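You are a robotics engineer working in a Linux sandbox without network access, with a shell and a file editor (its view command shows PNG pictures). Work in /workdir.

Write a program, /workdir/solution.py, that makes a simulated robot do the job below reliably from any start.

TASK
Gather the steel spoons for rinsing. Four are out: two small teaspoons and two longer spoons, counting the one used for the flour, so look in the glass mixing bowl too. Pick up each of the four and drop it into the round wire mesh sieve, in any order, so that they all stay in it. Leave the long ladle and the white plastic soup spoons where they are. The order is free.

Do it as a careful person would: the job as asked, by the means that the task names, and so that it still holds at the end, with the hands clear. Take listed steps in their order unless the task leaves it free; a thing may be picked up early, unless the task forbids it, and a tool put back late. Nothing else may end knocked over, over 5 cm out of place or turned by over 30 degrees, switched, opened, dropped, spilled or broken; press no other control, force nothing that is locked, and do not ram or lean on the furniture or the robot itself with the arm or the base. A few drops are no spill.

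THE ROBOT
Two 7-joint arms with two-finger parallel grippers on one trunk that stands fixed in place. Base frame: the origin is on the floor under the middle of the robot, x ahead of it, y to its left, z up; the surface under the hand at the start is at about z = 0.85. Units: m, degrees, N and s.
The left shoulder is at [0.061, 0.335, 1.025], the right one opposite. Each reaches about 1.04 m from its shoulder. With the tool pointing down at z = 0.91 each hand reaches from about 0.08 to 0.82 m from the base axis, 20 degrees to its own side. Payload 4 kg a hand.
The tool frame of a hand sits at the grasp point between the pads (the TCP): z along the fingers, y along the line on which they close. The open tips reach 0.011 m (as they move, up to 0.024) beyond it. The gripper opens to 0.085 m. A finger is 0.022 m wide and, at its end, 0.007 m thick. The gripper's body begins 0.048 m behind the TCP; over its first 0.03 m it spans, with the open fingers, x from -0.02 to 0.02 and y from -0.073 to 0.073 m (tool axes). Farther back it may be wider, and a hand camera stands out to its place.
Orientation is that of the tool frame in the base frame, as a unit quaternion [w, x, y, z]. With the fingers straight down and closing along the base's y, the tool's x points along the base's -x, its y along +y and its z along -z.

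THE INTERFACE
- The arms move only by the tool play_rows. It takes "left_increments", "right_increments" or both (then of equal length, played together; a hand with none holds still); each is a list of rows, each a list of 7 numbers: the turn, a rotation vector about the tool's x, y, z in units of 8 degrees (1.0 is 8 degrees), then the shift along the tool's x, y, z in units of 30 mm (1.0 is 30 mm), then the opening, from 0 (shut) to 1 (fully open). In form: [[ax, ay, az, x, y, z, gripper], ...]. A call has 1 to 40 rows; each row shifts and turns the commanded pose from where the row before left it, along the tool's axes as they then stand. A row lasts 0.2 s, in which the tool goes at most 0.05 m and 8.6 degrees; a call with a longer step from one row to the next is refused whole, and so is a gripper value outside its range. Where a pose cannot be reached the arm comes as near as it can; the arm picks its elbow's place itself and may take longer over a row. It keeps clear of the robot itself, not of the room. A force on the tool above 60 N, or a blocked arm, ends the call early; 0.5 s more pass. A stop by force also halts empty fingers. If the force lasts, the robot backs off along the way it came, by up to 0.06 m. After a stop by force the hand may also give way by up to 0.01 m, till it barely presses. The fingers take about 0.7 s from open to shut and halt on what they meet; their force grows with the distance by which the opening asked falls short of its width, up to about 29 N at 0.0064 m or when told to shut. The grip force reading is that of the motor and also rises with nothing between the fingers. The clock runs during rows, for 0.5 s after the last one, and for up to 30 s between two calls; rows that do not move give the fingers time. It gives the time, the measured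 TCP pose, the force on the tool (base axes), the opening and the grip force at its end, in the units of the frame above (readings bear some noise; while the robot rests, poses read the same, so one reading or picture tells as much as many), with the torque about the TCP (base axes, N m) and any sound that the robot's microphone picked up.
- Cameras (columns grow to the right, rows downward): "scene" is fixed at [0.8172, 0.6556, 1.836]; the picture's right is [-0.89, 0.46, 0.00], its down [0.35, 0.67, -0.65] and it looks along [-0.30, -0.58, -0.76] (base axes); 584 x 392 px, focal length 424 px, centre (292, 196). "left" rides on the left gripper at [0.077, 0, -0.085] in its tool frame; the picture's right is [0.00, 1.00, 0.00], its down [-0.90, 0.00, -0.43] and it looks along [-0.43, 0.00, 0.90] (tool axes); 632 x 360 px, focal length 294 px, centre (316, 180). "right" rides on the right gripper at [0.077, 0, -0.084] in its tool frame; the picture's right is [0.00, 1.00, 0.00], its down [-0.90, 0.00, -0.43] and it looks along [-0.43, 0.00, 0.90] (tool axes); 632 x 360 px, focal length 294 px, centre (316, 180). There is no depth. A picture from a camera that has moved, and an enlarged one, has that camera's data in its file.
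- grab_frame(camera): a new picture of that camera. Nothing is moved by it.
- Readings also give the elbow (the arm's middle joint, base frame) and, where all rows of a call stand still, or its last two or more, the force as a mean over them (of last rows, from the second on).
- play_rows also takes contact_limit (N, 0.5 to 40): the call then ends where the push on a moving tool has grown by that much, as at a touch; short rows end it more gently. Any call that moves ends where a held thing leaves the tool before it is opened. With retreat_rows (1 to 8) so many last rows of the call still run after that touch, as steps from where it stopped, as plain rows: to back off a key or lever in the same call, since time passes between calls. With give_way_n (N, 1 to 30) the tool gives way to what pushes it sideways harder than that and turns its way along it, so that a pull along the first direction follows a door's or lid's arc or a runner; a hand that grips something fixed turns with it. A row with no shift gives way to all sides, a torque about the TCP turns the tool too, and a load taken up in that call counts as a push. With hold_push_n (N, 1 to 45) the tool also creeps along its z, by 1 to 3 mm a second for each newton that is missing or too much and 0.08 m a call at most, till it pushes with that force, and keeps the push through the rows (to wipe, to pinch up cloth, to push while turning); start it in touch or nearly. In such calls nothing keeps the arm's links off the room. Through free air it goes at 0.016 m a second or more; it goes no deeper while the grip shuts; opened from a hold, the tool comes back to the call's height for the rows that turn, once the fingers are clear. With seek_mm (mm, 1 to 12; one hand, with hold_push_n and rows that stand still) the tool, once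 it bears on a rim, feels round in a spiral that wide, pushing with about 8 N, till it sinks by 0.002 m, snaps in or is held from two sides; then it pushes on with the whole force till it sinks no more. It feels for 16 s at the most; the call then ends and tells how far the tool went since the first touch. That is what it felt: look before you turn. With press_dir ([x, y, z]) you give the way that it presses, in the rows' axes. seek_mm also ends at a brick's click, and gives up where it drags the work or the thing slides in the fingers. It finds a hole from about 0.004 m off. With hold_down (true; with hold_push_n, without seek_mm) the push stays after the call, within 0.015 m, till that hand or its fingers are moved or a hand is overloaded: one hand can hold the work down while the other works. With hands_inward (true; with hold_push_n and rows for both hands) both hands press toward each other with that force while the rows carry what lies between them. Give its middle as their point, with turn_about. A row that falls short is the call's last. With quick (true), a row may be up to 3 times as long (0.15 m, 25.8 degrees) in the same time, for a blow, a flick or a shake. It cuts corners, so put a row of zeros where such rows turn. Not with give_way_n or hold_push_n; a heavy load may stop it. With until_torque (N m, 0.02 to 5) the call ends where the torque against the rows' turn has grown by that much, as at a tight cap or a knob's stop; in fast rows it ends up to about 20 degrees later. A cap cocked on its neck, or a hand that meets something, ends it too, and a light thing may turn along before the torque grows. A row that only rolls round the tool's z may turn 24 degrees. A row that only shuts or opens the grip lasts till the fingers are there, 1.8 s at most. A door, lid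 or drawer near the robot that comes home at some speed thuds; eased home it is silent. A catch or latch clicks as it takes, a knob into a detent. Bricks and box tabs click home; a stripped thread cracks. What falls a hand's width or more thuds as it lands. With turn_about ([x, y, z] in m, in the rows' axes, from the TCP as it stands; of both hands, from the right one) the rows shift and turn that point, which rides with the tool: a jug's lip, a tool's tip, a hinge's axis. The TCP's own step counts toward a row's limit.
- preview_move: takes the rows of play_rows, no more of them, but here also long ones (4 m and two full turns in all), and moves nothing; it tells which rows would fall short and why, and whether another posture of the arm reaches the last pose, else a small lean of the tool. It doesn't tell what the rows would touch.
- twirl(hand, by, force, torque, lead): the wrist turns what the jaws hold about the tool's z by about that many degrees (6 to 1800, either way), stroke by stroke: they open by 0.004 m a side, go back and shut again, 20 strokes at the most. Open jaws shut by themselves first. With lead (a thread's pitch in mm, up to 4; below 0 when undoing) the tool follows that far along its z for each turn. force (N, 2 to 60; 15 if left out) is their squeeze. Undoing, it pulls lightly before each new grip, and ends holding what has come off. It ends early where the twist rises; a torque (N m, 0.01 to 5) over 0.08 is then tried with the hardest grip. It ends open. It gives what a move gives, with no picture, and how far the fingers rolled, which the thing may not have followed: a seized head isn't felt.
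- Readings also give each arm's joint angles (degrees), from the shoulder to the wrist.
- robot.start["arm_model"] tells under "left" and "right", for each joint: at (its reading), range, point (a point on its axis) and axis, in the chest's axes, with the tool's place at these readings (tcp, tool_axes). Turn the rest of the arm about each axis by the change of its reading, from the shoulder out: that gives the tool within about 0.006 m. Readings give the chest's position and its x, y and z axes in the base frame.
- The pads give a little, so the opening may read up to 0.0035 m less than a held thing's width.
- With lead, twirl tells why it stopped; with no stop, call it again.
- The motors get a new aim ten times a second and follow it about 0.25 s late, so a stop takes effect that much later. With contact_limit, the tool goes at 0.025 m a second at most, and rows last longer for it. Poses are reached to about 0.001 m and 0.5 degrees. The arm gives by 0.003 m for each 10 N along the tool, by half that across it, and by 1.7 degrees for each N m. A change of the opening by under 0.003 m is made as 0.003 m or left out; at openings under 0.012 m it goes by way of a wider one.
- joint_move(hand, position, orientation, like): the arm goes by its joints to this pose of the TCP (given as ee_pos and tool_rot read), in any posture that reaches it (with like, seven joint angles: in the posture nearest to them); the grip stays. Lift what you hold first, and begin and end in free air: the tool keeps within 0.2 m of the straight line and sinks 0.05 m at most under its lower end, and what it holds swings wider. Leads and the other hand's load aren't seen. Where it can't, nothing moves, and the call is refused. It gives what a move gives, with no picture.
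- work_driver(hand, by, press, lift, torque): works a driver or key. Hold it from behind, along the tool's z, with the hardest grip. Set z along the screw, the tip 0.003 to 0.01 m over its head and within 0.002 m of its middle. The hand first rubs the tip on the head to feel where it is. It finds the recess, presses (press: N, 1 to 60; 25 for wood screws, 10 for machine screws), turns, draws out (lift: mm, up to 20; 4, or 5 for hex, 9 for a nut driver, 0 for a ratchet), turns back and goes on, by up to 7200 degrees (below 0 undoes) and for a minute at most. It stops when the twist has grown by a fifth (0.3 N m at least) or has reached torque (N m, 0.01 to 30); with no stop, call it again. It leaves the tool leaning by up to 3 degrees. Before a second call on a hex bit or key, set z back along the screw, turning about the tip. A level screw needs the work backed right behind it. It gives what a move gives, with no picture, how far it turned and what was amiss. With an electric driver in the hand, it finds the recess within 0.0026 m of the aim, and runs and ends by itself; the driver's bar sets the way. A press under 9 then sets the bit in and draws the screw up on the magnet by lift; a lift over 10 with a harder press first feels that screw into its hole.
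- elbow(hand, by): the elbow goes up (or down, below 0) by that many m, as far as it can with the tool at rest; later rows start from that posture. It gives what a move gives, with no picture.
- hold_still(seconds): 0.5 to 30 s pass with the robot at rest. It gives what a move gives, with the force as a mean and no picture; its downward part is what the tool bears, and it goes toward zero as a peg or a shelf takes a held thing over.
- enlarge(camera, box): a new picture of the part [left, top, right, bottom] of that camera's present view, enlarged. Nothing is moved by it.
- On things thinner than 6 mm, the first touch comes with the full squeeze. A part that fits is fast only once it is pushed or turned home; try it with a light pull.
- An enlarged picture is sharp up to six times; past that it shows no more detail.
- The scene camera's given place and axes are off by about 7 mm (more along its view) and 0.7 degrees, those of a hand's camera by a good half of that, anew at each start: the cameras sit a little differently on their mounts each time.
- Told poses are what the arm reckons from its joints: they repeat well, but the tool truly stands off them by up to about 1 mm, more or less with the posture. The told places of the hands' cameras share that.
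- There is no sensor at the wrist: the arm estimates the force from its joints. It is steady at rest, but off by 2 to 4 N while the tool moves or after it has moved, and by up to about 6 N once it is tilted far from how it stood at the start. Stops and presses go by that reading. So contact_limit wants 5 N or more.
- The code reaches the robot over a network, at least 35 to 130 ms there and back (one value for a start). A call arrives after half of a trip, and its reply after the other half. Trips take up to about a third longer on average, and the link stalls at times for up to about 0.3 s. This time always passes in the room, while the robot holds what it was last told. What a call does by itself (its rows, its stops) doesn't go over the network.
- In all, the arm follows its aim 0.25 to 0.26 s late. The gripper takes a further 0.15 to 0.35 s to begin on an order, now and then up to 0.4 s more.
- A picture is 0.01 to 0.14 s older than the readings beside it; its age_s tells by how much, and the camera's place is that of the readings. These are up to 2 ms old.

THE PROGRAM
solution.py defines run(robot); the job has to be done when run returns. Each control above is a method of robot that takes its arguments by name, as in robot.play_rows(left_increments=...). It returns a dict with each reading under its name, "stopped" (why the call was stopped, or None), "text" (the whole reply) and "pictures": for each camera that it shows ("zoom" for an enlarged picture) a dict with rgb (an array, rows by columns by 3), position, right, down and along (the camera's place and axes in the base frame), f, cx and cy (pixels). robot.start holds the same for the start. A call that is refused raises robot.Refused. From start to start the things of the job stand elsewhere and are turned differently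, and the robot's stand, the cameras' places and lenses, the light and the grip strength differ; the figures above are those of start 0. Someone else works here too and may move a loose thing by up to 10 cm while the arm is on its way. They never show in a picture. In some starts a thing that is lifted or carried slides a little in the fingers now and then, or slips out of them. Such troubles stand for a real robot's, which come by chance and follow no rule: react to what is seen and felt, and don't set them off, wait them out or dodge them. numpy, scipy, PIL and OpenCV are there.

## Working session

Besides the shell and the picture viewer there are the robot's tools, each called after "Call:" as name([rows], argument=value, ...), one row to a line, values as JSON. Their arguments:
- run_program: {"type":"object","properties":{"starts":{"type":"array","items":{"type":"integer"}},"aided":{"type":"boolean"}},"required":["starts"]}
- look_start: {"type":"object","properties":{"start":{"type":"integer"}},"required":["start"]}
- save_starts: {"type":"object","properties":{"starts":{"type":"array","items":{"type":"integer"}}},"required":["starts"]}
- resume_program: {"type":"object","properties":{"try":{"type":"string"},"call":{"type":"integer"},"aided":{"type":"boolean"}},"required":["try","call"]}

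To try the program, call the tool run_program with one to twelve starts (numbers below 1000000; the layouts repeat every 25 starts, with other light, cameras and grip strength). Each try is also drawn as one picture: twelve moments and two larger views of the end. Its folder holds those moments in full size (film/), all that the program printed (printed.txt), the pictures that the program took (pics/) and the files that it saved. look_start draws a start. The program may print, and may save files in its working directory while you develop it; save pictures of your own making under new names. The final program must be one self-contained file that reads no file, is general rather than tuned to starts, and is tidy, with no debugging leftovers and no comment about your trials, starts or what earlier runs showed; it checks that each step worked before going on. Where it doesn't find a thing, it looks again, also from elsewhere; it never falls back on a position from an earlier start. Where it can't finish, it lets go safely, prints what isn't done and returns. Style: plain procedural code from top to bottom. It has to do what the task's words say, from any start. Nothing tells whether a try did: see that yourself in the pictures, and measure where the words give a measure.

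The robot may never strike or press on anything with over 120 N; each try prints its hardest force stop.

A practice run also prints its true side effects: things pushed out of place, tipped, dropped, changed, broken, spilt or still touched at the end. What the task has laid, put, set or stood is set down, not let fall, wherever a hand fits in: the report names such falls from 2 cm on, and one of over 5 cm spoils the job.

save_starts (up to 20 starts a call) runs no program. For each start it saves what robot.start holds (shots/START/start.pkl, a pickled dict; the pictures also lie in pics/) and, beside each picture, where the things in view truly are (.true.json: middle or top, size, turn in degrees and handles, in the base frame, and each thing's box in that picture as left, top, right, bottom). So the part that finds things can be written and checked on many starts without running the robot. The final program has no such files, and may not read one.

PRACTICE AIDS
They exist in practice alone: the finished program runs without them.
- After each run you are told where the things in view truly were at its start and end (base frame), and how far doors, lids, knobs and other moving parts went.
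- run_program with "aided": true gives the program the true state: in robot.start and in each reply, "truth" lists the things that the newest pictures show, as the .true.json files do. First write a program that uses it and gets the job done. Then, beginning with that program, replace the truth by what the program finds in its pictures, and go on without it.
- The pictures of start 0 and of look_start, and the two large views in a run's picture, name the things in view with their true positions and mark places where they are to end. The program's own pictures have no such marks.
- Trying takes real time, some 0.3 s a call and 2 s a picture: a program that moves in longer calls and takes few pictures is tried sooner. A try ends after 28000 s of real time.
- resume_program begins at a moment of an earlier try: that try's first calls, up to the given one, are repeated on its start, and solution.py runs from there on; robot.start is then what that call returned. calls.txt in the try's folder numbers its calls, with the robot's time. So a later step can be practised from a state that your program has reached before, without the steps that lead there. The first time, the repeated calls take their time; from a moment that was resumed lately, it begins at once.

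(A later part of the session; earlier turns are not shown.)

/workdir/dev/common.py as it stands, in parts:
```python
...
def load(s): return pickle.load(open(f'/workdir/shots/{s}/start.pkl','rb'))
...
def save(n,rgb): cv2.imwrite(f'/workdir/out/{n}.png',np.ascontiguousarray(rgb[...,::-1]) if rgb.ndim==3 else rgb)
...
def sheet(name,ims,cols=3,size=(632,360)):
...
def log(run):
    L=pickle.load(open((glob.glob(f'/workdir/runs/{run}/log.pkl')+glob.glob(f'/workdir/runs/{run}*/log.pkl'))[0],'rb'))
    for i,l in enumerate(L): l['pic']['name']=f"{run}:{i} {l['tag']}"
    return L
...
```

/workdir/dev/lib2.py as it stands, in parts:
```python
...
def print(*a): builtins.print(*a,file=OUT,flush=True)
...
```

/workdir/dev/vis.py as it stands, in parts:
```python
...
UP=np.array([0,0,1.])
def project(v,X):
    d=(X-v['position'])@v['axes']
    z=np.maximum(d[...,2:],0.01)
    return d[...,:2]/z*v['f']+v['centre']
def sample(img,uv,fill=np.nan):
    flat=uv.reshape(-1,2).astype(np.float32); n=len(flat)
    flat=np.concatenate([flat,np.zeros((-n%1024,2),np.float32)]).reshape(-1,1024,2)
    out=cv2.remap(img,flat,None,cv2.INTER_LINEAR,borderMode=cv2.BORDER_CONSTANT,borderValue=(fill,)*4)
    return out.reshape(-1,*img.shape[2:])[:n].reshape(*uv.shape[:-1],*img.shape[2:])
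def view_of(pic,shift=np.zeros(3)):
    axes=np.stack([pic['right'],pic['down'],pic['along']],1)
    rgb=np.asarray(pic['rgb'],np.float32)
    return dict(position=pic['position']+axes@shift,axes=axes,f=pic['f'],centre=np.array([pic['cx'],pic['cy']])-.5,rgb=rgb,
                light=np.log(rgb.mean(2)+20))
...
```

View /workdir/out/a.png

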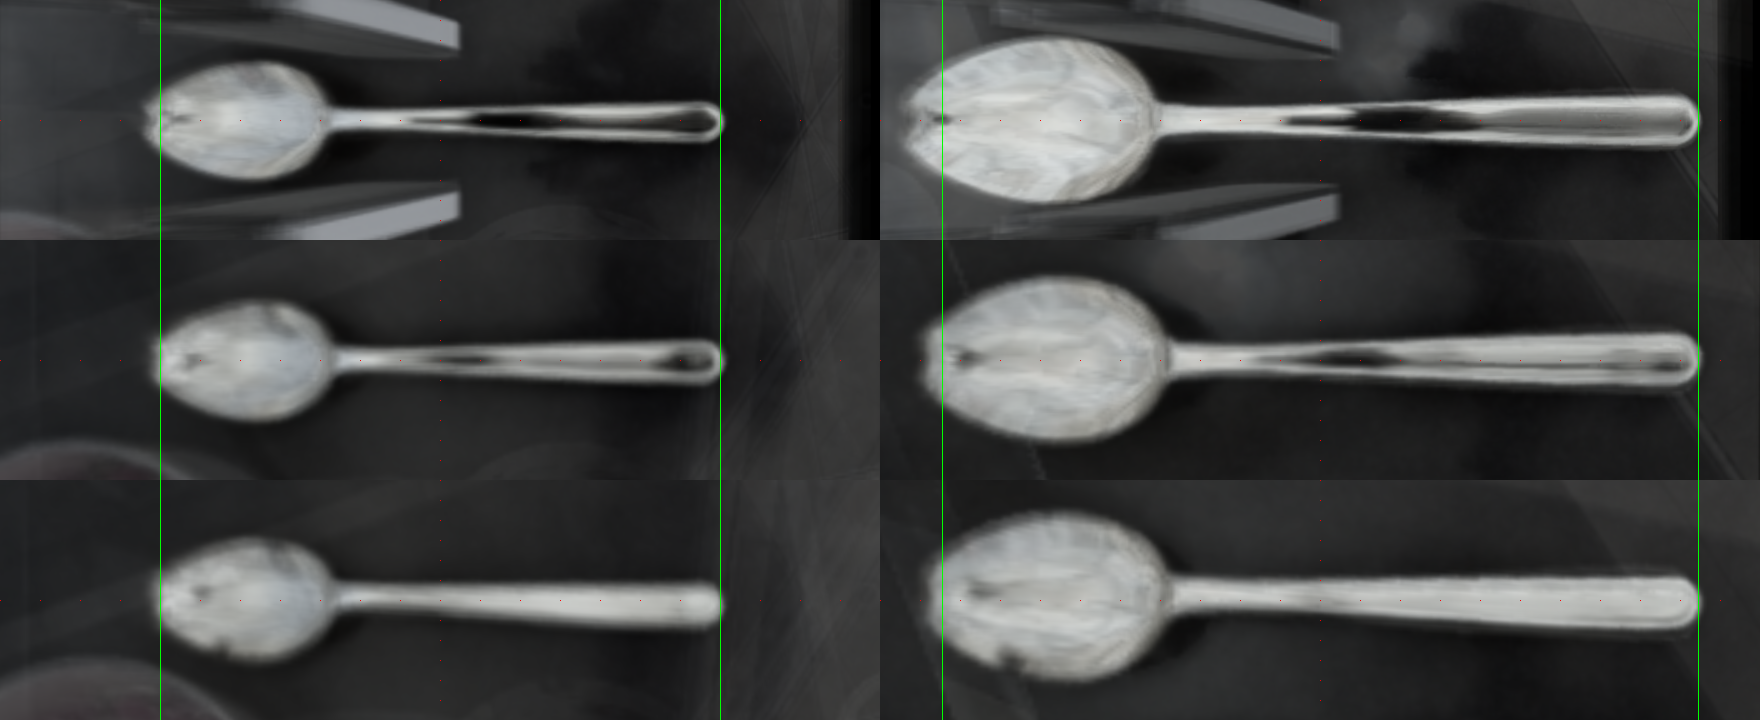

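```bash
cd /workdir; cat >> dev/vis.py <<'E'
def hv(a):
    a=np.radians(a); return np.stack([np.cos(a),np.sin(a),0*a],-1)
E
cat > dev/s2.py <<'E'
import sys; sys.path.insert(0,'dev')
from common import *
from vis import *
LL=[log(os.path.basename(d)) for d in sorted(glob.glob('runs/008*'))[:8]]
def scan(items,S,W,H,e=.0009):
    out=[]
    for s in S:
        w,h=np.meshgrid(W,H); tot=0
        for v,o,a,b,n in items:
            for sg in (1,-1):
                X=o+s*a+h[...,None]*n
                d=sample(v['light'],project(v,X+sg*(w[...,None]-e)*b))-sample(v['light'],project(v,X+sg*(w[...,None]+e)*b))
                tot=tot+abs(np.nan_to_num(d))
        k=np.unravel_index(np.argmax(tot),tot.shape); out.append((round(s*1000),round(float(w[k])*1000,1),round(float(h[k])*1000,1),round(float(tot[k])/len(items)/2,2)))
    return out
for name,Ln in (('teaspoon',.14),('spoon',.189)):
    items=[]
    for L in LL:
        for l in L:
            for t in l['truth']:
                if t['name']==name and t['centre'][2]<.86 and l['width']>.08 and np.linalg.norm(l['pic']['position']-t['centre'])<.55:
                    a=-hv(t['yaw']); items.append((view_of(l['pic']),np.array(t['centre'])*[1,1,0]+.85*UP-a*Ln/2,a,np.cross(UP,a),UP))
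    print(name,len(items),scan(items,np.array([.03,.07,.12,.18,.24,.28,.32,.36,.42,.5,.6,.7,.8,.9,.96])*Ln,np.arange(.001,.026,.0003),np.arange(-.004,.024,.0005)))
items=[]
for L in LL:
    for l in L:
        if l['tag'] in ('bowl','hover flour','near flour'):
            t=[t for t in l['truth'] if t['name']=='steel tablespoon'][0]
            items.append((view_of(l['pic']),np.array(t['centre'])))
ims=[]
v,c=items[2]
for v,c in items[:4]:
    a=hv(26.); b=np.cross(UP,a); d=a*np.cos(np.radians(32))-UP*np.sin(np.radians(32))
    s,w=np.meshgrid(np.arange(-.02,.21,.00025),np.arange(-.035,.035,.00025))
    im=sample(v['rgb'],project(v,c+[-.072,-.039,.0525]+s[...,None]*d+w[...,None]*b),0).astype(np.uint8); im[140,::40]=(255,0,0); im[::20,80]=(255,0,0); ims.append(im)
save('a',np.vstack([np.hstack(ims[:2]),np.hstack(ims[2:])]))
E
python3 dev/s2.py
```

```text
teaspoon 117 [(4, 9.7, 8.0, 0.33), (10, 11.5, 10.0, 0.41), (17, 14.2, 8.5, 0.42), (25, 14.8, 9.0, 0.46), (34, 13.6, 9.0, 0.45), (39, 10.9, 12.0, 0.39), (45, 3.4, 7.0, 0.46), (50, 3.1, 12.5, 0.59), (59, 2.5, 13.0, 0.56), (70, 3.4, 11.0, 0.56), (84, 4.0, 8.0, 0.58), (98, 4.6, 5.0, 0.59), (112, 4.9, 2.0, 0.58), (126, 5.2, 1.5, 0.61), (134, 5.5, 2.0, 0.59)]
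spoon 70 [(6, 12.1, 10.5, 0.27), (13, 15.7, 12.5, 0.29), (23, 18.7, 14.0, 0.31), (34, 20.8, 11.0, 0.37), (45, 18.7, 11.5, 0.43), (53, 14.5, 13.0, 0.35), (60, 5.8, 13.5, 0.39), (68, 4.0, 15.5, 0.51), (79, 3.4, 15.0, 0.49), (94, 4.0, 12.5, 0.53), (113, 4.9, 9.5, 0.54), (132, 5.8, 5.5, 0.6), (151, 6.4, 2.5, 0.59), (170, 6.7, 0.0, 0.59), (181, 6.7, 0.5, 0.62)]
```

View /workdir/out/a.png

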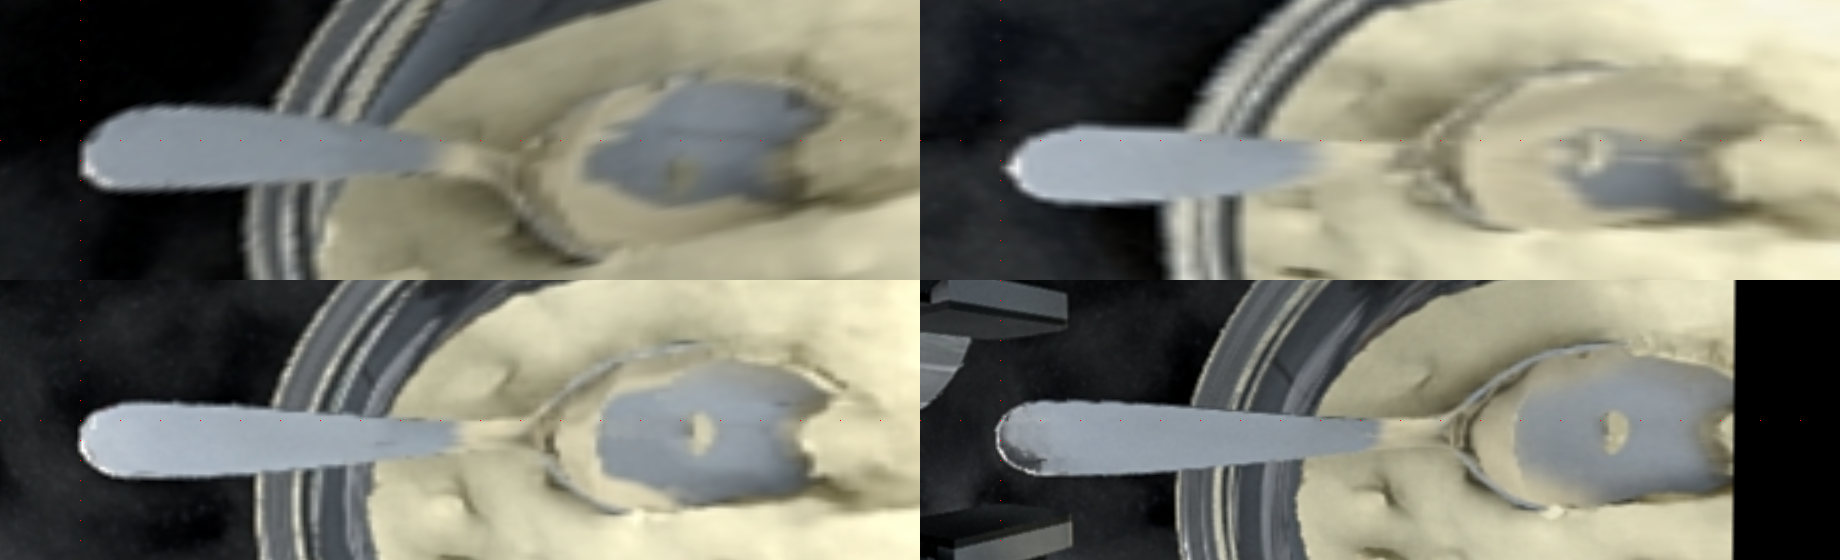

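```bash
cd /workdir; ls; ls dev runs shots | head -150; cat dev/common.py dev/vis.py
```

```text
dev
out
pics
runs
shots
solution.py
start0
dev:
aided1.py
aided2.py
common.py
f1.py
f2.py
lib0.py
lib1.py
lib2.py
m1.py
m2.py
mk.py
moved.py
s1.py
s2.py
tr.py
vis.py

runs:
003_start0
004_start0
005_start0
006_start0
007_start1
007_start10
007_start11
007_start12
007_start15
007_start3
007_start5
007_start6
008_start1
008_start10
008_start11
008_start13
008_start14
008_start15
008_start16
008_start19
008_start23
008_start24
008_start4
008_start7

shots:
0
1
10
11
12
13
14
15
16
17
18
19
2
20
21
22
23
24
25
26
27
28
29
3
30
31
32
33
34
35
36
37
38
39
4
5
6
7
8
9
import pickle, json, numpy as np, cv2
def load(s): return pickle.load(open(f'/workdir/shots/{s}/start.pkl','rb'))
def truth(s):
    out={}
    for c in ('scene','left','right'):
        for t in json.load(open(f'/workdir/shots/{s}/pics/000_{c}.true.json'))['things']:
            out[(t['name'],tuple(t['centre']))]=t
    return list(out.values())
def save(n,rgb): cv2.imwrite(f'/workdir/out/{n}.png',np.ascontiguousarray(rgb[...,::-1]) if rgb.ndim==3 else rgb)
def ray(p,u,v):
    d=np.array(p['along'])+np.array(p['right'])*(u-p['cx'])/p['f']+np.array(p['down'])*(v-p['cy'])/p['f']
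    return np.array(p['position']),d/np.linalg.norm(d)
def tri(rays):
    A=np.zeros((3,3));b=np.zeros(3)
    for o,d in rays:
        M=np.eye(3)-np.outer(d,d);A+=M;b+=M@o
    x=np.linalg.solve(A,b)
    return x,[float(np.linalg.norm(np.cross(x-o,d))) for o,d in rays]
import glob, os
def pic(path):
    p=json.load(open(path[:-4]+'.json')); p={k:(np.array(v) if isinstance(v,list) else v) for k,v in p.items()}
    p['rgb']=cv2.imread(path)[...,::-1].copy(); p['name']=path; return p
def pics(run,pat='*'): return [pic(f) for f in sorted(glob.glob(f'/workdir/runs/{run}*/pics/{pat}.png'))]
def sheet(name,ims,cols=3,size=(632,360)):
    out=[]
    for im in ims:
        if isinstance(im,dict):
            lab=os.path.basename(im.get('name','')); im=im['rgb']
        else: lab=''
        if im.ndim==2: im=np.dstack([im]*3)
        k=min(size[0]/im.shape[1],size[1]/im.shape[0])
        if abs(k-1)>1e-3: im=cv2.resize(im,(int(im.shape[1]*k),int(im.shape[0]*k)),interpolation=cv2.INTER_AREA)
        c=np.zeros((size[1],size[0],3),np.uint8); c[:im.shape[0],:im.shape[1]]=im
        cv2.putText(c,lab,(3,12),0,0.45,(255,255,0),1); out.append(c)
    while len(out)%cols: out.append(out[0]*0)
    save(name,np.vstack([np.hstack(out[i:i+cols]) for i in range(0,len(out),cols)]))
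def proj(p,X):
    d=np.asarray(X,float)-p['position']; z=d@p['along']
    return np.stack([p['cx']+p['f']*(d@p['right'])/z,p['cy']+p['f']*(d@p['down'])/z],-1)
def named(run): return {os.path.basename(p['name'])[:-4]:p for p in pics(run)}
def log(run):
    L=pickle.load(open((glob.glob(f'/workdir/runs/{run}/log.pkl')+glob.glob(f'/workdir/runs/{run}*/log.pkl'))[0],'rb'))
    for i,l in enumerate(L): l['pic']['name']=f"{run}:{i} {l['tag']}"
    return L
from scipy.spatial.transform import Rotation as Rot
def tcp(d,h):
    w,x,y,z=d[h+'_tool_rot']; return np.array(d[h+'_ee_pos']),Rot.from_quat([x,y,z,w]).as_matrix()
import numpy as np, cv2
from scipy.spatial.transform import Rotation as Rot
UP=np.array([0,0,1.])
def project(v,X):
    d=(X-v['position'])@v['axes']
    z=np.maximum(d[...,2:],0.01)
    return d[...,:2]/z*v['f']+v['centre']
def sample(img,uv,fill=np.nan):
    flat=uv.reshape(-1,2).astype(np.float32); n=len(flat)
    flat=np.concatenate([flat,np.zeros((-n%1024,2),np.float32)]).reshape(-1,1024,2)
    out=cv2.remap(img,flat,None,cv2.INTER_LINEAR,borderMode=cv2.BORDER_CONSTANT,borderValue=(fill,)*4)
    return out.reshape(-1,*img.shape[2:])[:n].reshape(*uv.shape[:-1],*img.shape[2:])
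def view_of(pic,shift=np.zeros(3)):
    axes=np.stack([pic['right'],pic['down'],pic['along']],1)
    rgb=np.asarray(pic['rgb'],np.float32)
    return dict(position=pic['position']+axes@shift,axes=axes,f=pic['f'],centre=np.array([pic['cx'],pic['cy']])-.5,rgb=rgb,
                light=np.log(rgb.mean(2)+20))
def search(score,guess,spread,rounds=9,n=300,first=1500):
    rng=np.random.default_rng(0); spread=np.array(spread,float)
    pool=np.atleast_2d(np.array(guess,float))
    for i in range(rounds):
        m=first if i==0 else n
        trial=np.concatenate([pool,pool[rng.integers(len(pool),size=m)]+rng.uniform(-1,1,(m,len(spread)))*spread*(1 if i==0 else .4*.62**(i-1))])
        s=score(trial); order=np.argsort(-s)[:max(4,24-3*i)]
        pool=trial[order]
    return pool[0],s[order[0]]
MOUNT=np.array([.0767,0,-.0845])
def pad_points():
    y0,y1,z0,z1,e=.0442,.0495,-.0264,.0083,.0005
    I=[];O=[];W=[]
    for sg in (1,-1):
        for z in np.linspace(z0+.002,z1-.002,14):
            I+=[[.011,sg*(y0+e),z],[.011,sg*(y1-e),z]]; O+=[[.011,sg*(y0-e),z],[.011,sg*(y1+e),z]]; W+=[0,0]
        for y in np.linspace(y0+.001,y1-.001,5):
            I+=[[.011,sg*y,z0+e],[.011,sg*y,z1-2*e]]; O+=[[.011,sg*y,z0-e],[.011,sg*y,z1+2*e]]; W+=[1,1]
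    return np.array(I),np.array(O),np.array(W,bool)
def calib(ls):
    I,O,W=pad_points()
    V=[]
    for l in ls:
        v=view_of(l['pic']); t,R=l['pose']; v['position']=t+R@MOUNT; V.append((v,t,R))
    def sc(q):
        s=0
        for v,t,R in V:
            a=sample(v['light'],project(v,(I[None]-q[:,None])@R.T+t)); b=sample(v['light'],project(v,(O[None]-q[:,None])@R.T+t))
            d=np.tanh(np.nan_to_num(a-b)/.5); s=s+np.where(W,abs(d),d).mean(1)
        return s/len(V)
    return MOUNT+search(sc,[0,0,0],[.009,.009,.015],first=4000)[0]
def hv(a):
    a=np.radians(a); return np.stack([np.cos(a),np.sin(a),0*a],-1)
```

```bash
cd /workdir; cat dev/aided2.py; cat dev/mk.py dev/moved.py
```

```text
import numpy as np, cv2, pickle, builtins
from scipy.spatial.transform import Rotation as Rot
OUT=open('trace.txt','w')
def print(*a): builtins.print(*a,file=OUT,flush=True)
SH={'left':np.array([.061,.335,1.025]),'right':np.array([.061,-.335,1.025])}
SIDE={'left':1,'right':-1}
UP=np.array([0,0,1.])
S={'log':[]}
def wrap(a): return (a+180)%360-180
def hv(a): return np.array([np.cos(np.radians(a)),np.sin(np.radians(a)),0])
def ang(v): return np.degrees(np.arctan2(v[1],v[0]))
def turn(v): return Rot.from_rotvec(v,degrees=True).as_matrix()
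FLIP=np.diag([1.,-1,-1])
def meas(h):
    r=S['r']; w,x,y,z=r[h+'_tool_rot']
    return np.array(r[h+'_ee_pos']),Rot.from_quat([x,y,z,w]).as_matrix()
def tool(yaw,tilt=0,roll=0): return turn(yaw*UP)@turn([0,-tilt,0])@turn([roll,0,0])@FLIP
def split(R):
    n=np.cross(-UP,R[:,2]); lean=n/max(np.linalg.norm(n),1e-9)*np.degrees(np.arccos(np.clip(-R[2,2],-1,1)))
    return ang((turn(-lean)@R)[:,0]),lean
def fit(h,p,R):
    arm=p-SH[h]; n=np.cross(R[:,2],arm); n/=np.linalg.norm(n)
    for i in range(120):
        d=np.linalg.norm(arm-0.31*R[:,2])
        if 0.262<=d<=0.712: break
        R=turn(n*(.5 if d>0.5 else -.5))@R
    return R
def init(robot):
    S['r']=robot.start
    for h in SH: S[h]=meas(h); S[h+'g']=1.0
def rows_for(h,poses,g,step):
    p0,R0=S[h]; j7=S['r'][h+'_joint angles'][6]; rows=[]
    for p1,R1 in poses:
        (y0,l0),(y1,l1)=split(R0),split(R1)
        swing=wrap(ang(p1-.31*R1[:,2]-SH[h])-ang(p0-.31*R0[:,2]-SH[h]))
        dy=wrap(y1-y0)
        if abs(j7-SIDE[h]*(dy-swing))>190 and abs(dy)>20: dy-=360*np.sign(dy)
        j7-=SIDE[h]*(dy-swing)
        n=int(max(1,np.ceil(np.linalg.norm(p1-p0)/step),np.ceil((abs(dy)+np.linalg.norm(l1-l0))/8)))
        R=R0
        for t in np.arange(1,n+1)/n:
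            Q=turn(l0+(l1-l0)*t)@tool(y0+dy*t)
            rows.append([float(v) for v in (*(Rot.from_matrix(R.T@Q).as_rotvec(degrees=True)/8),*(R.T@(p1-p0)/n/.03),g)]); R=Q
        p0,R0=p1,R1
    return rows
def done(h,p,R,r,how):
    S['r']=r; q,Q=meas(h); e=np.degrees(Rot.from_matrix(Q.T@R).magnitude())
    ok=not r['stopped'] and np.linalg.norm(q-p)<.005 and e<2
    print(h[0],how,np.round(p,3),round(split(R)[0]),'err',np.round((q-p)*1000,1),round(e,1),np.round(r[h+'_joint angles']).astype(int).tolist(),r[h+'_contact_force'],r[h+'_gripper_width'],r[h+'_grasp_force'],r['clock'],r.get('heard',''),'' if ok else 'FAIL '+str(r['stopped'])+str([l for l in r['text'].split('\n') if 'short' in l]))
    S[h]=(p,R) if ok else (q,Q)
    return ok
def move(robot,h,poses,g=None,step=.04,wait=0,**k):
    g=S[h+'g']=S[h+'g'] if g is None else g
    rows=rows_for(h,poses,g,step)+[[0,0,0,0,0,0,g]]*wait
    for i in range(0,len(rows),40):
        t=robot.preview_move(**{h+'_increments':rows[i:i+40]})['text']
        if 'short' in t:
            print('FAIL preview',t); S[h]=meas(h); return False
        r=S['r']=robot.play_rows(**{h+'_increments':rows[i:i+40]},**k)
        if r['stopped']: break
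    return done(h,*poses[-1],r,'rows')
def posture(h,p,R):
    w=p-.31*R[:,2]-SH[h]; d=np.linalg.norm(w); az=ang(w)
    j2=np.degrees(np.arccos(w[2]/d)-np.arccos(np.clip((.4208**2+d*d-.3143**2)/(2*.4208*d),-1,1)))
    j4=180-np.degrees(np.arccos(np.clip((.4208**2+.3143**2-d*d)/(2*.4208*.3143),-1,1)))
    j6=180-j2-j4-np.degrees(np.arcsin(R[:,2]@hv(az)))
    return [float(v) for v in (-SIDE[h]*az,j2,0,j4,0,j6,np.clip(-SIDE[h]*wrap(split(R)[0]-az),-174,174))]
def travel(robot,h,p,R):
    p=np.array(p,float); R=fit(h,p,R); x,y,z,w=Rot.from_matrix(R).as_quat()
    try: r=robot.joint_move(hand=h,position=p.tolist(),orientation=[w,x,y,z],like=posture(h,p,R))
    except robot.Refused as e:
        print('FAIL refused',p,e); return move(robot,h,[(p,R)])
    return done(h,p,R,r,'joint')
def look(robot,h,tag=''):
    r=robot.grab_frame(camera=h)
    S['truth']=r['truth']
    print('  look',tag,[(t['name'],t['centre'],t['yaw'],t['tilt']) for t in r['truth'] if t['name'] in ('teaspoon','spoon','steel tablespoon','sieve')])
    S['log'].append(dict(tag=tag,hand=h,pic=r['pictures'][h],truth=r['truth'],pose=meas(h),width=S['r'][h+'_gripper_width']))
    for t in r['truth']:
        if t['name']=='sieve': S['sieve']=t
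    return r
def sieve():
    t=S['sieve']; c=np.array(t['centre'])-0.069*hv(t['yaw']); c[2]=0.928
    return c,t['yaw']
def grip(robot,h,g): return move(robot,h,[S[h]],g,wait=0 if g==0 else 2)
def place(robot,h,yaw,tilt,low,name):
    for i in range(2):
        c,_=sieve(); R=tool(yaw,tilt); d=R@low; d[2]=0
        tip=np.array([c[0],c[1],0.892])+0.03*d/np.linalg.norm(d)
        R=fit(h,tip-R@low,R); p=tip-R@low
        if not move(robot,h,[(p+.11*UP,fit(h,p+.11*UP,R))]): return False
        look(robot,h,'over '+name)
        if np.linalg.norm(sieve()[0]-c)<.005: break
    ok=move(robot,h,[(p,R)])
    look(robot,h,'low '+name)
    if ok: grip(robot,h,.35)
    move(robot,h,[(p+.15*UP,fit(h,p+.15*UP,R))])
    look(robot,h,'after '+name)
    return ok
def run(robot):
    try: job(robot)
    finally: pickle.dump(S['log'],open('log.pkl','wb'))
def loose():
    c,_=sieve()
    return [t for t in S['truth'] if t['name'] in ('teaspoon','spoon') and t['centre'][2]<.875]
def flat(robot,h,t,k):
    for attempt in range(5):
        d=hv(t['yaw']+180); p=np.array(t['centre'])+0.01*d; p[2]=0.8755; R=fit(h,p,tool(t['yaw']+180))
        side=np.cross(UP,d)
        def again():
            c=[x for x in loose() if x['name']==t['name']]
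            return min(c,key=lambda x:np.linalg.norm(np.subtract(x['centre'],t['centre']))) if c else t
        if S[h][0][2]<1.0: move(robot,h,[(S[h][0]*[1,1,0]+1.05*UP,S[h][1])])
        grip(robot,h,1.0)
        travel(robot,h,p+.18*UP+.04*side,R); look(robot,h,'hover '+t['name'])
        move(robot,h,[(p+.13*UP,R)]); look(robot,h,'hover '+t['name'])
        u=again()
        if np.linalg.norm(np.subtract(u['centre'],t['centre']))>.004: t=u; continue
        move(robot,h,[(p+.03*UP,R)],.3); look(robot,h,'near '+t['name'])
        u=again()
        if np.linalg.norm(np.subtract(u['centre'],t['centre']))>.004: t=u; continue
        move(robot,h,[(p,R)],contact_limit=8)
        grip(robot,h,0)
        ok=move(robot,h,[(p+.04*UP,R)]); look(robot,h,'held '+t['name'])
        if ok and S['r'][h+'_gripper_width']>.001 and move(robot,h,[(p+.13*UP,R)]):
            phi=ang(sieve()[0]-SH[h])+(-30,35,0)[k]
            if place(robot,h,phi,35,np.array([-(t['size'][0]/2+.01),0,.018]),t['name']): return
        look(robot,h,'lost'); print('FAIL lost')
        if S['r'][h+'_gripper_width']>.001 and S['r'][h+'_gripper_width']<.02: print('FAIL still held'); return
        travel(robot,h,S[h][0]*[1,1,0]+1.18*UP,tool(split(S[h][1])[0],15)); grip(robot,h,1.0); look(robot,h,'lost')
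        t=dict(t,centre=S[h][0]); t=again()
        if t['centre'][2]>1: return
def job(robot):
    init(robot)
    look(robot,'left','start'); look(robot,'right','start')
    travel(robot,'right',[.40,-.25,1.2],tool(0,20)); look(robot,'right','survey')
    travel(robot,'right',[.50,-.10,1.2],tool(0,10)); look(robot,'right','survey')
    travel(robot,'right',[.25,-.75,1.15],tool(-60,0))
    travel(robot,'left',[.40,.42,1.2],tool(0,20)); look(robot,'left','survey')
    travel(robot,'left',[.50,.2,1.2],tool(0,10)); look(robot,'left','survey')
    todo=[t for t in sum([l['truth'] for l in S['log']],[]) if t['name'] in ('teaspoon','spoon')]
    todo=list({(t['name'],round(t['centre'][0],2),round(t['centre'][1],2)):t for t in todo}.values())
    todo.sort(key=lambda t:t['name']=='spoon')
    for k,t in enumerate(todo[:3]): flat(robot,'left',t,k)
    travel(robot,'left',[.25,.75,1.15],tool(60,0))
    h='right'
    travel(robot,h,[.45,-.3,1.18],tool(20,20))
    for attempt in range(3):
        grip(robot,h,1.0)
        move(robot,h,[(np.array([.68,-.16,1.14]),tool(26,35))]); look(robot,h,'bowl')
        move(robot,h,[(np.array([.70,-.32,1.14]),tool(26,35))]); look(robot,h,'bowl')
        t=[t for t in S['truth'] if t['name']=='steel tablespoon']
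        if not t or abs(t[0]['centre'][2]-.905)>.004 or abs(t[0]['yaw']+152)>8: print('FAIL elsewhere'); break
        tip=np.array(t[0]['centre'])+[-.072,-.039,.0525]
        at=tip+0.024*(hv(26)*np.cos(np.radians(35))-[0,0,np.sin(np.radians(35))])
        R=fit(h,at+.012*UP,tool(26,10)); p=at-0.014*R[:,2]
        q=p+[-.01,0,.1]
        move(robot,h,[(q,fit(h,q,tool(26,25)))]); look(robot,h,'hover flour')
        q=p-R[:,2]*.035
        move(robot,h,[(q,R)],.45); look(robot,h,'near flour')
        u=[t for t in S['truth'] if t['name']=='steel tablespoon']
        if not u or np.linalg.norm(np.subtract(u[0]['centre'],t[0]['centre']))>.004: print('FAIL moved'); continue
        if not move(robot,h,[(p,R)],contact_limit=8): break
        grip(robot,h,0)
        low=R.T@(tip+0.19*(hv(26)*np.cos(np.radians(30))-[0,0,.5])-p)
        q=p+[-.01,0,.06]; ok=move(robot,h,[(q,fit(h,q,R))]); look(robot,h,'held flour')
        q=p+[-.03,0,.12]; ok=ok and move(robot,h,[(q,fit(h,q,tool(26,25)))]); look(robot,h,'held flour')
        if ok and place(robot,h,20,15,low,'flour'): break
        look(robot,h,'lost'); print('FAIL lost')
        if S['r'][h+'_gripper_width']>.001: break
        travel(robot,h,S[h][0]*[1,1,0]+1.18*UP,tool(split(S[h][1])[0],25)); look(robot,h,'lost')
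    c,_=sieve()
    travel(robot,h,[c[0]+.04,c[1],1.15],tool(0,10)); look(robot,h,'end')
import sys; sys.path.insert(0,'dev')
from common import *
from vis import *
for d in sorted(glob.glob(f'runs/{sys.argv[1]}*')):
    L=log(os.path.basename(d)); M={}
    for h in ('left','right'):
        M[h]=calib([l for l in L if l['hand']==h and l['width']>.084][:3])
    for l in L:
        t,R=l['pose']; l['pic']['position']=t+R@M[l['hand']]; l['mount']=M[l['hand']]
    pickle.dump(L,open(d+'/log.pkl','wb'))
import sys; sys.path.insert(0,'dev')
from common import *
for d in sorted(glob.glob(f'runs/{sys.argv[1]}*')):
    L=log(os.path.basename(d)); seen={}
    for i,l in enumerate(L):
        for t in l['truth']:
            if t['centre'][2]<0.865 or t['name'] in ('sieve','glass mixing bowl','ladle','measuring jug'):
                seen.setdefault(t['name'],[])
                if all(np.linalg.norm(np.subtract(t['centre'],c[1]))>.012 for c in seen[t['name']]): seen[t['name']].append((l['tag'],t['centre'],t.get('yaw')))
    m={k:v for k,v in seen.items() if len(v)>(2 if k=='teaspoon' else 1)}
    if m: print(d,m)
```

```bash
cd /workdir; python -c "
import sys; sys.path.insert(0,'dev')
from common import *
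L=log('008_start1')
for i,l in enumerate(L): print(i,l['tag'],l['hand'],np.round(l['pose'][0],3),l['width'],l['pic']['f'],l['pic']['rgb'].shape)
print(L[2]['truth'])
s=load(1); print(s.keys()); print({k:(v if k!='rgb' else v.shape) for k,v in s['pictures']['scene'].items()})
sheet('a',[l['pic'] for l in L[:6]],2)
"; ls -la runs/008_start1 runs/008_start1/pics | head -30; du -sh runs
```

```text
0 start left [0.412 0.204 1.134] 0.0851 293.8 (360, 632, 3)
1 start right [ 0.438 -0.139  1.134] 0.0851 293.8 (360, 632, 3)
2 survey right [ 0.4  -0.25  1.2 ] 0.0851 293.8 (360, 632, 3)
3 survey right [ 0.5 -0.1  1.2] 0.0851 293.8 (360, 632, 3)
4 survey left [0.4  0.42 1.2 ] 0.0851 293.8 (360, 632, 3)
5 survey left [0.5   0.199 1.2  ] 0.0851 293.8 (360, 632, 3)
6 hover teaspoon left [0.419 0.15  1.055] 0.0851 293.8 (360, 632, 3)
7 hover teaspoon left [0.387 0.173 1.006] 0.0851 293.8 (360, 632, 3)
8 near teaspoon left [0.387 0.173 0.906] 0.0252 293.8 (360, 632, 3)
9 held teaspoon left [0.387 0.173 0.916] 0.007 293.8 (360, 632, 3)
10 over teaspoon left [ 0.375 -0.184  1.063] 0.007 293.8 (360, 632, 3)
11 low teaspoon left [ 0.376 -0.183  0.953] 0.007 293.8 (360, 632, 3)
12 after teaspoon left [ 0.375 -0.183  1.103] 0.03 293.8 (360, 632, 3)
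13 hover teaspoon left [0.62  0.07  1.056] 0.0851 293.8 (360, 632, 3)
14 hover teaspoon left [0.62  0.11  1.006] 0.0851 293.8 (360, 632, 3)
15 near teaspoon left [0.62  0.11  0.906] 0.0252 293.8 (360, 632, 3)
16 held teaspoon left [0.62  0.11  0.916] 0.007 293.8 (360, 632, 3)
17 over teaspoon left [ 0.397 -0.168  1.062] 0.007 293.8 (360, 632, 3)
18 low teaspoon left [ 0.398 -0.167  0.952] 0.007 293.8 (360, 632, 3)
19 after teaspoon left [ 0.398 -0.167  1.103] 0.03 293.8 (360, 632, 3)
20 hover spoon left [0.357 0.424 1.056] 0.0851 293.8 (360, 632, 3)
21 hover spoon left [0.372 0.386 1.005] 0.0851 293.8 (360, 632, 3)
22 near spoon left [0.372 0.386 0.906] 0.0255 293.8 (360, 632, 3)
23 held spoon left [0.372 0.387 0.916] 0.0085 293.8 (360, 632, 3)
24 over spoon left [ 0.399 -0.195  1.077] 0.0085 293.8 (360, 632, 3)
25 low spoon left [ 0.399 -0.195  0.968] 0.0085 293.8 (360, 632, 3)
26 after spoon left [ 0.398 -0.196  1.118] 0.03 293.8 (360, 632, 3)
27 bowl right [ 0.68  -0.161  1.14 ] 0.0851 293.8 (360, 632, 3)
28 bowl right [ 0.7  -0.32  1.14] 0.0851 293.8 (360, 632, 3)
29 hover flour right [ 0.8   -0.248  1.058] 0.0851 293.8 (360, 632, 3)
30 near flour right [ 0.801 -0.252  0.991] 0.0385 293.8 (360, 632, 3)
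31 held flour right [ 0.8   -0.248  1.018] 0.0166 293.8 (360, 632, 3)
32 held flour right [ 0.78  -0.249  1.077] 0.0166 293.8 (360, 632, 3)
33 over flour right [ 0.266 -0.201  1.1  ] 0.0166 293.8 (360, 632, 3)
34 low flour right [ 0.266 -0.2    0.99 ] 0.0163 293.8 (360, 632, 3)
35 after flour right [ 0.268 -0.2    1.14 ] 0.03 293.8 (360, 632, 3)
36 end right [ 0.417 -0.157  1.15 ] 0.03 293.8 (360, 632, 3)
[{'name': 'teaspoon', 'centre': [0.393, 0.181, 0.857], 'size': [0.14, 0.029, 0.014], 'yaw': 53.0, 'tilt': 0, 'foot_top_z': [0.85, 0.864], 'handles': [[0.381, 0.165, 0.857]]}, {'name': 'sieve', 'centre': [0.368, -0.089, 0.896], 'size': [0.347, 0.17, 0.093], 'yaw': 95.0, 'tilt': 0, 'foot_top_z': [0.85, 0.943], 'handles': [[0.359, 0.019, 0.911]]}, {'name': 'teaspoon', 'centre': [0.63, 0.11, 0.857], 'size': [0.14, 0.029, 0.014], 'yaw': 0.0, 'tilt': 0, 'foot_top_z': [0.85, 0.864], 'handles': [[0.611, 0.11, 0.857]]}, {'name': 'spoon', 'centre': [0.363, 0.383, 0.859], 'size': [0.189, 0.039, 0.018], 'yaw': -158.0, 'tilt': 0, 'foot_top_z': [0.85, 0.868], 'handles': [[0.387, 0.393, 0.858]]}, {'name': 'steel tablespoon', 'centre': [0.868, -0.217, 0.905], 'size': [0.19, 0.046, 0.057], 'yaw': -152.0, 'tilt': 20, 'foot_top_z': [0.845, 0.965]}, {'name': 'spice box lid', 'centre': [0.645, 0.26, 0.857], 'size': [0.21, 0.21, 0.014], 'yaw': -90.0, 'tilt': 0, 'foot_top_z': [0.85, 0.864]}, {'name': 'ladle', 'centre': [0.6, -0.15, 0.894], 'size': [0.309, 0.082, 0.087], 'yaw': -86.0, 'tilt': 0, 'foot_top_z': [0.85, 0.937], 'handles': [[0.597, -0.094, 0.867]]}, {'name': 'kitchen scale tare button', 'centre': [0.582, 0.45, 0.869], 'handles': [[0.582, 0.45, 0.871]], 'moves': 'slides', 'axis': [0.0, 0.0, -1.0], 'now': -0.0, 'shut_open': [0.0, 0.002]}, {'name': 'chopped onion bowl', 'centre': [0.7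, 0.05, 0.868], 'size': [0.084, 0.084, 0.037], 'yaw': -90.0, 'tilt': 0, 'foot_top_z': [0.85, 0.887]}, {'name': 'measuring jug', 'centre': [0.715, -0.365, 0.922], 'size': [0.173, 0.12, 0.145], 'yaw': -125.0, 'tilt': 0, 'foot_top_z': [0.85, 0.995], 'handles': [[0.669, -0.431, 0.93]]}]
dict_keys(['stopped', 'text', 'clock', 'left_ee_pos', 'left_tool_rot', 'left_contact_force', 'left_moment', 'left_gripper_width', 'left_grasp_force', 'left_joint angles', 'left_elbow', 'right_ee_pos', 'right_tool_rot', 'right_contact_force', 'right_moment', 'right_gripper_width', 'right_grasp_force', 'right_joint angles', 'right_elbow', 'chest position', 'chest axes', 'pictures', 'arm_model'])
{'position': array([ 0.7182, -0.6816,  1.7218]), 'right': array([0.9397, 0.342 , 0.    ]), 'down': array([ 0.2641, -0.7255, -0.6356]), 'along': array([-0.2174,  0.5972, -0.772 ]), 'f': 464.4, 'cx': 292.0, 'cy': 196.0, 'age_s': 0.129, 'rgb': (392, 584, 3)}
runs/008_start1:
total 26480
drwxr-xr-x  4 agent agent     4096 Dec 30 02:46 .
drwxr-xr-x 26 agent agent     4096 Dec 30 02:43 ..
-rw-r--r--  1 agent agent     3064 Jan  1  1970 calls.txt
drwxr-xr-x  2 agent agent     4096 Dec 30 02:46 film
-rw-r--r--  1 agent agent  1712335 Jan  1  1970 film.png
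-rw-r--r--  1 agent agent 25343007 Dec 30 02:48 log.pkl
drwxr-xr-x  2 agent agent     4096 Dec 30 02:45 pics
-rw-r--r--  1 agent agent        0 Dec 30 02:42 printed.txt
-rw-r--r--  1 agent agent     9351 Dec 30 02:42 solution.py
-rw-r--r--  1 agent agent    16469 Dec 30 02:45 trace.txt

runs/008_start1/pics:
total 13748
drwxr-xr-x 2 agent agent   4096 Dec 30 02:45 .
drwxr-xr-x 4 agent agent   4096 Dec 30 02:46 ..
-rw-r--r-- 1 agent agent    193 Jan  1  1970 000_left.json
-rw-r--r-- 1 agent agent 371700 Jan  1  1970 000_left.png
-rw-r--r-- 1 agent agent    195 Jan  1  1970 000_right.json
-rw-r--r-- 1 agent agent 348084 Jan  1  1970 000_right.png
-rw-r--r-- 1 agent agent    196 Jan  1  1970 000_scene.json
-rw-r--r-- 1 agent agent 375343 Jan  1  1970 000_scene.png
-rw-r--r-- 1 agent agent    191 Jan  1  1970 001_left.json
-rw-r--r-- 1 agent agent 374151 Jan  1  1970 001_left.png
-rw-r--r-- 1 agent agent    196 Jan  1  1970 002_right.json
-rw-r--r-- 1 agent agent 345824 Jan  1  1970 002_right.png
-rw-r--r-- 1 agent agent    198 Jan  1  1970 005_right.json
-rw-r--r-- 1 agent agent 312276 Jan  1  1970 005_right.png
-rw-r--r-- 1 agent agent    199 Jan  1  1970 007_right.json
894M	runs
```

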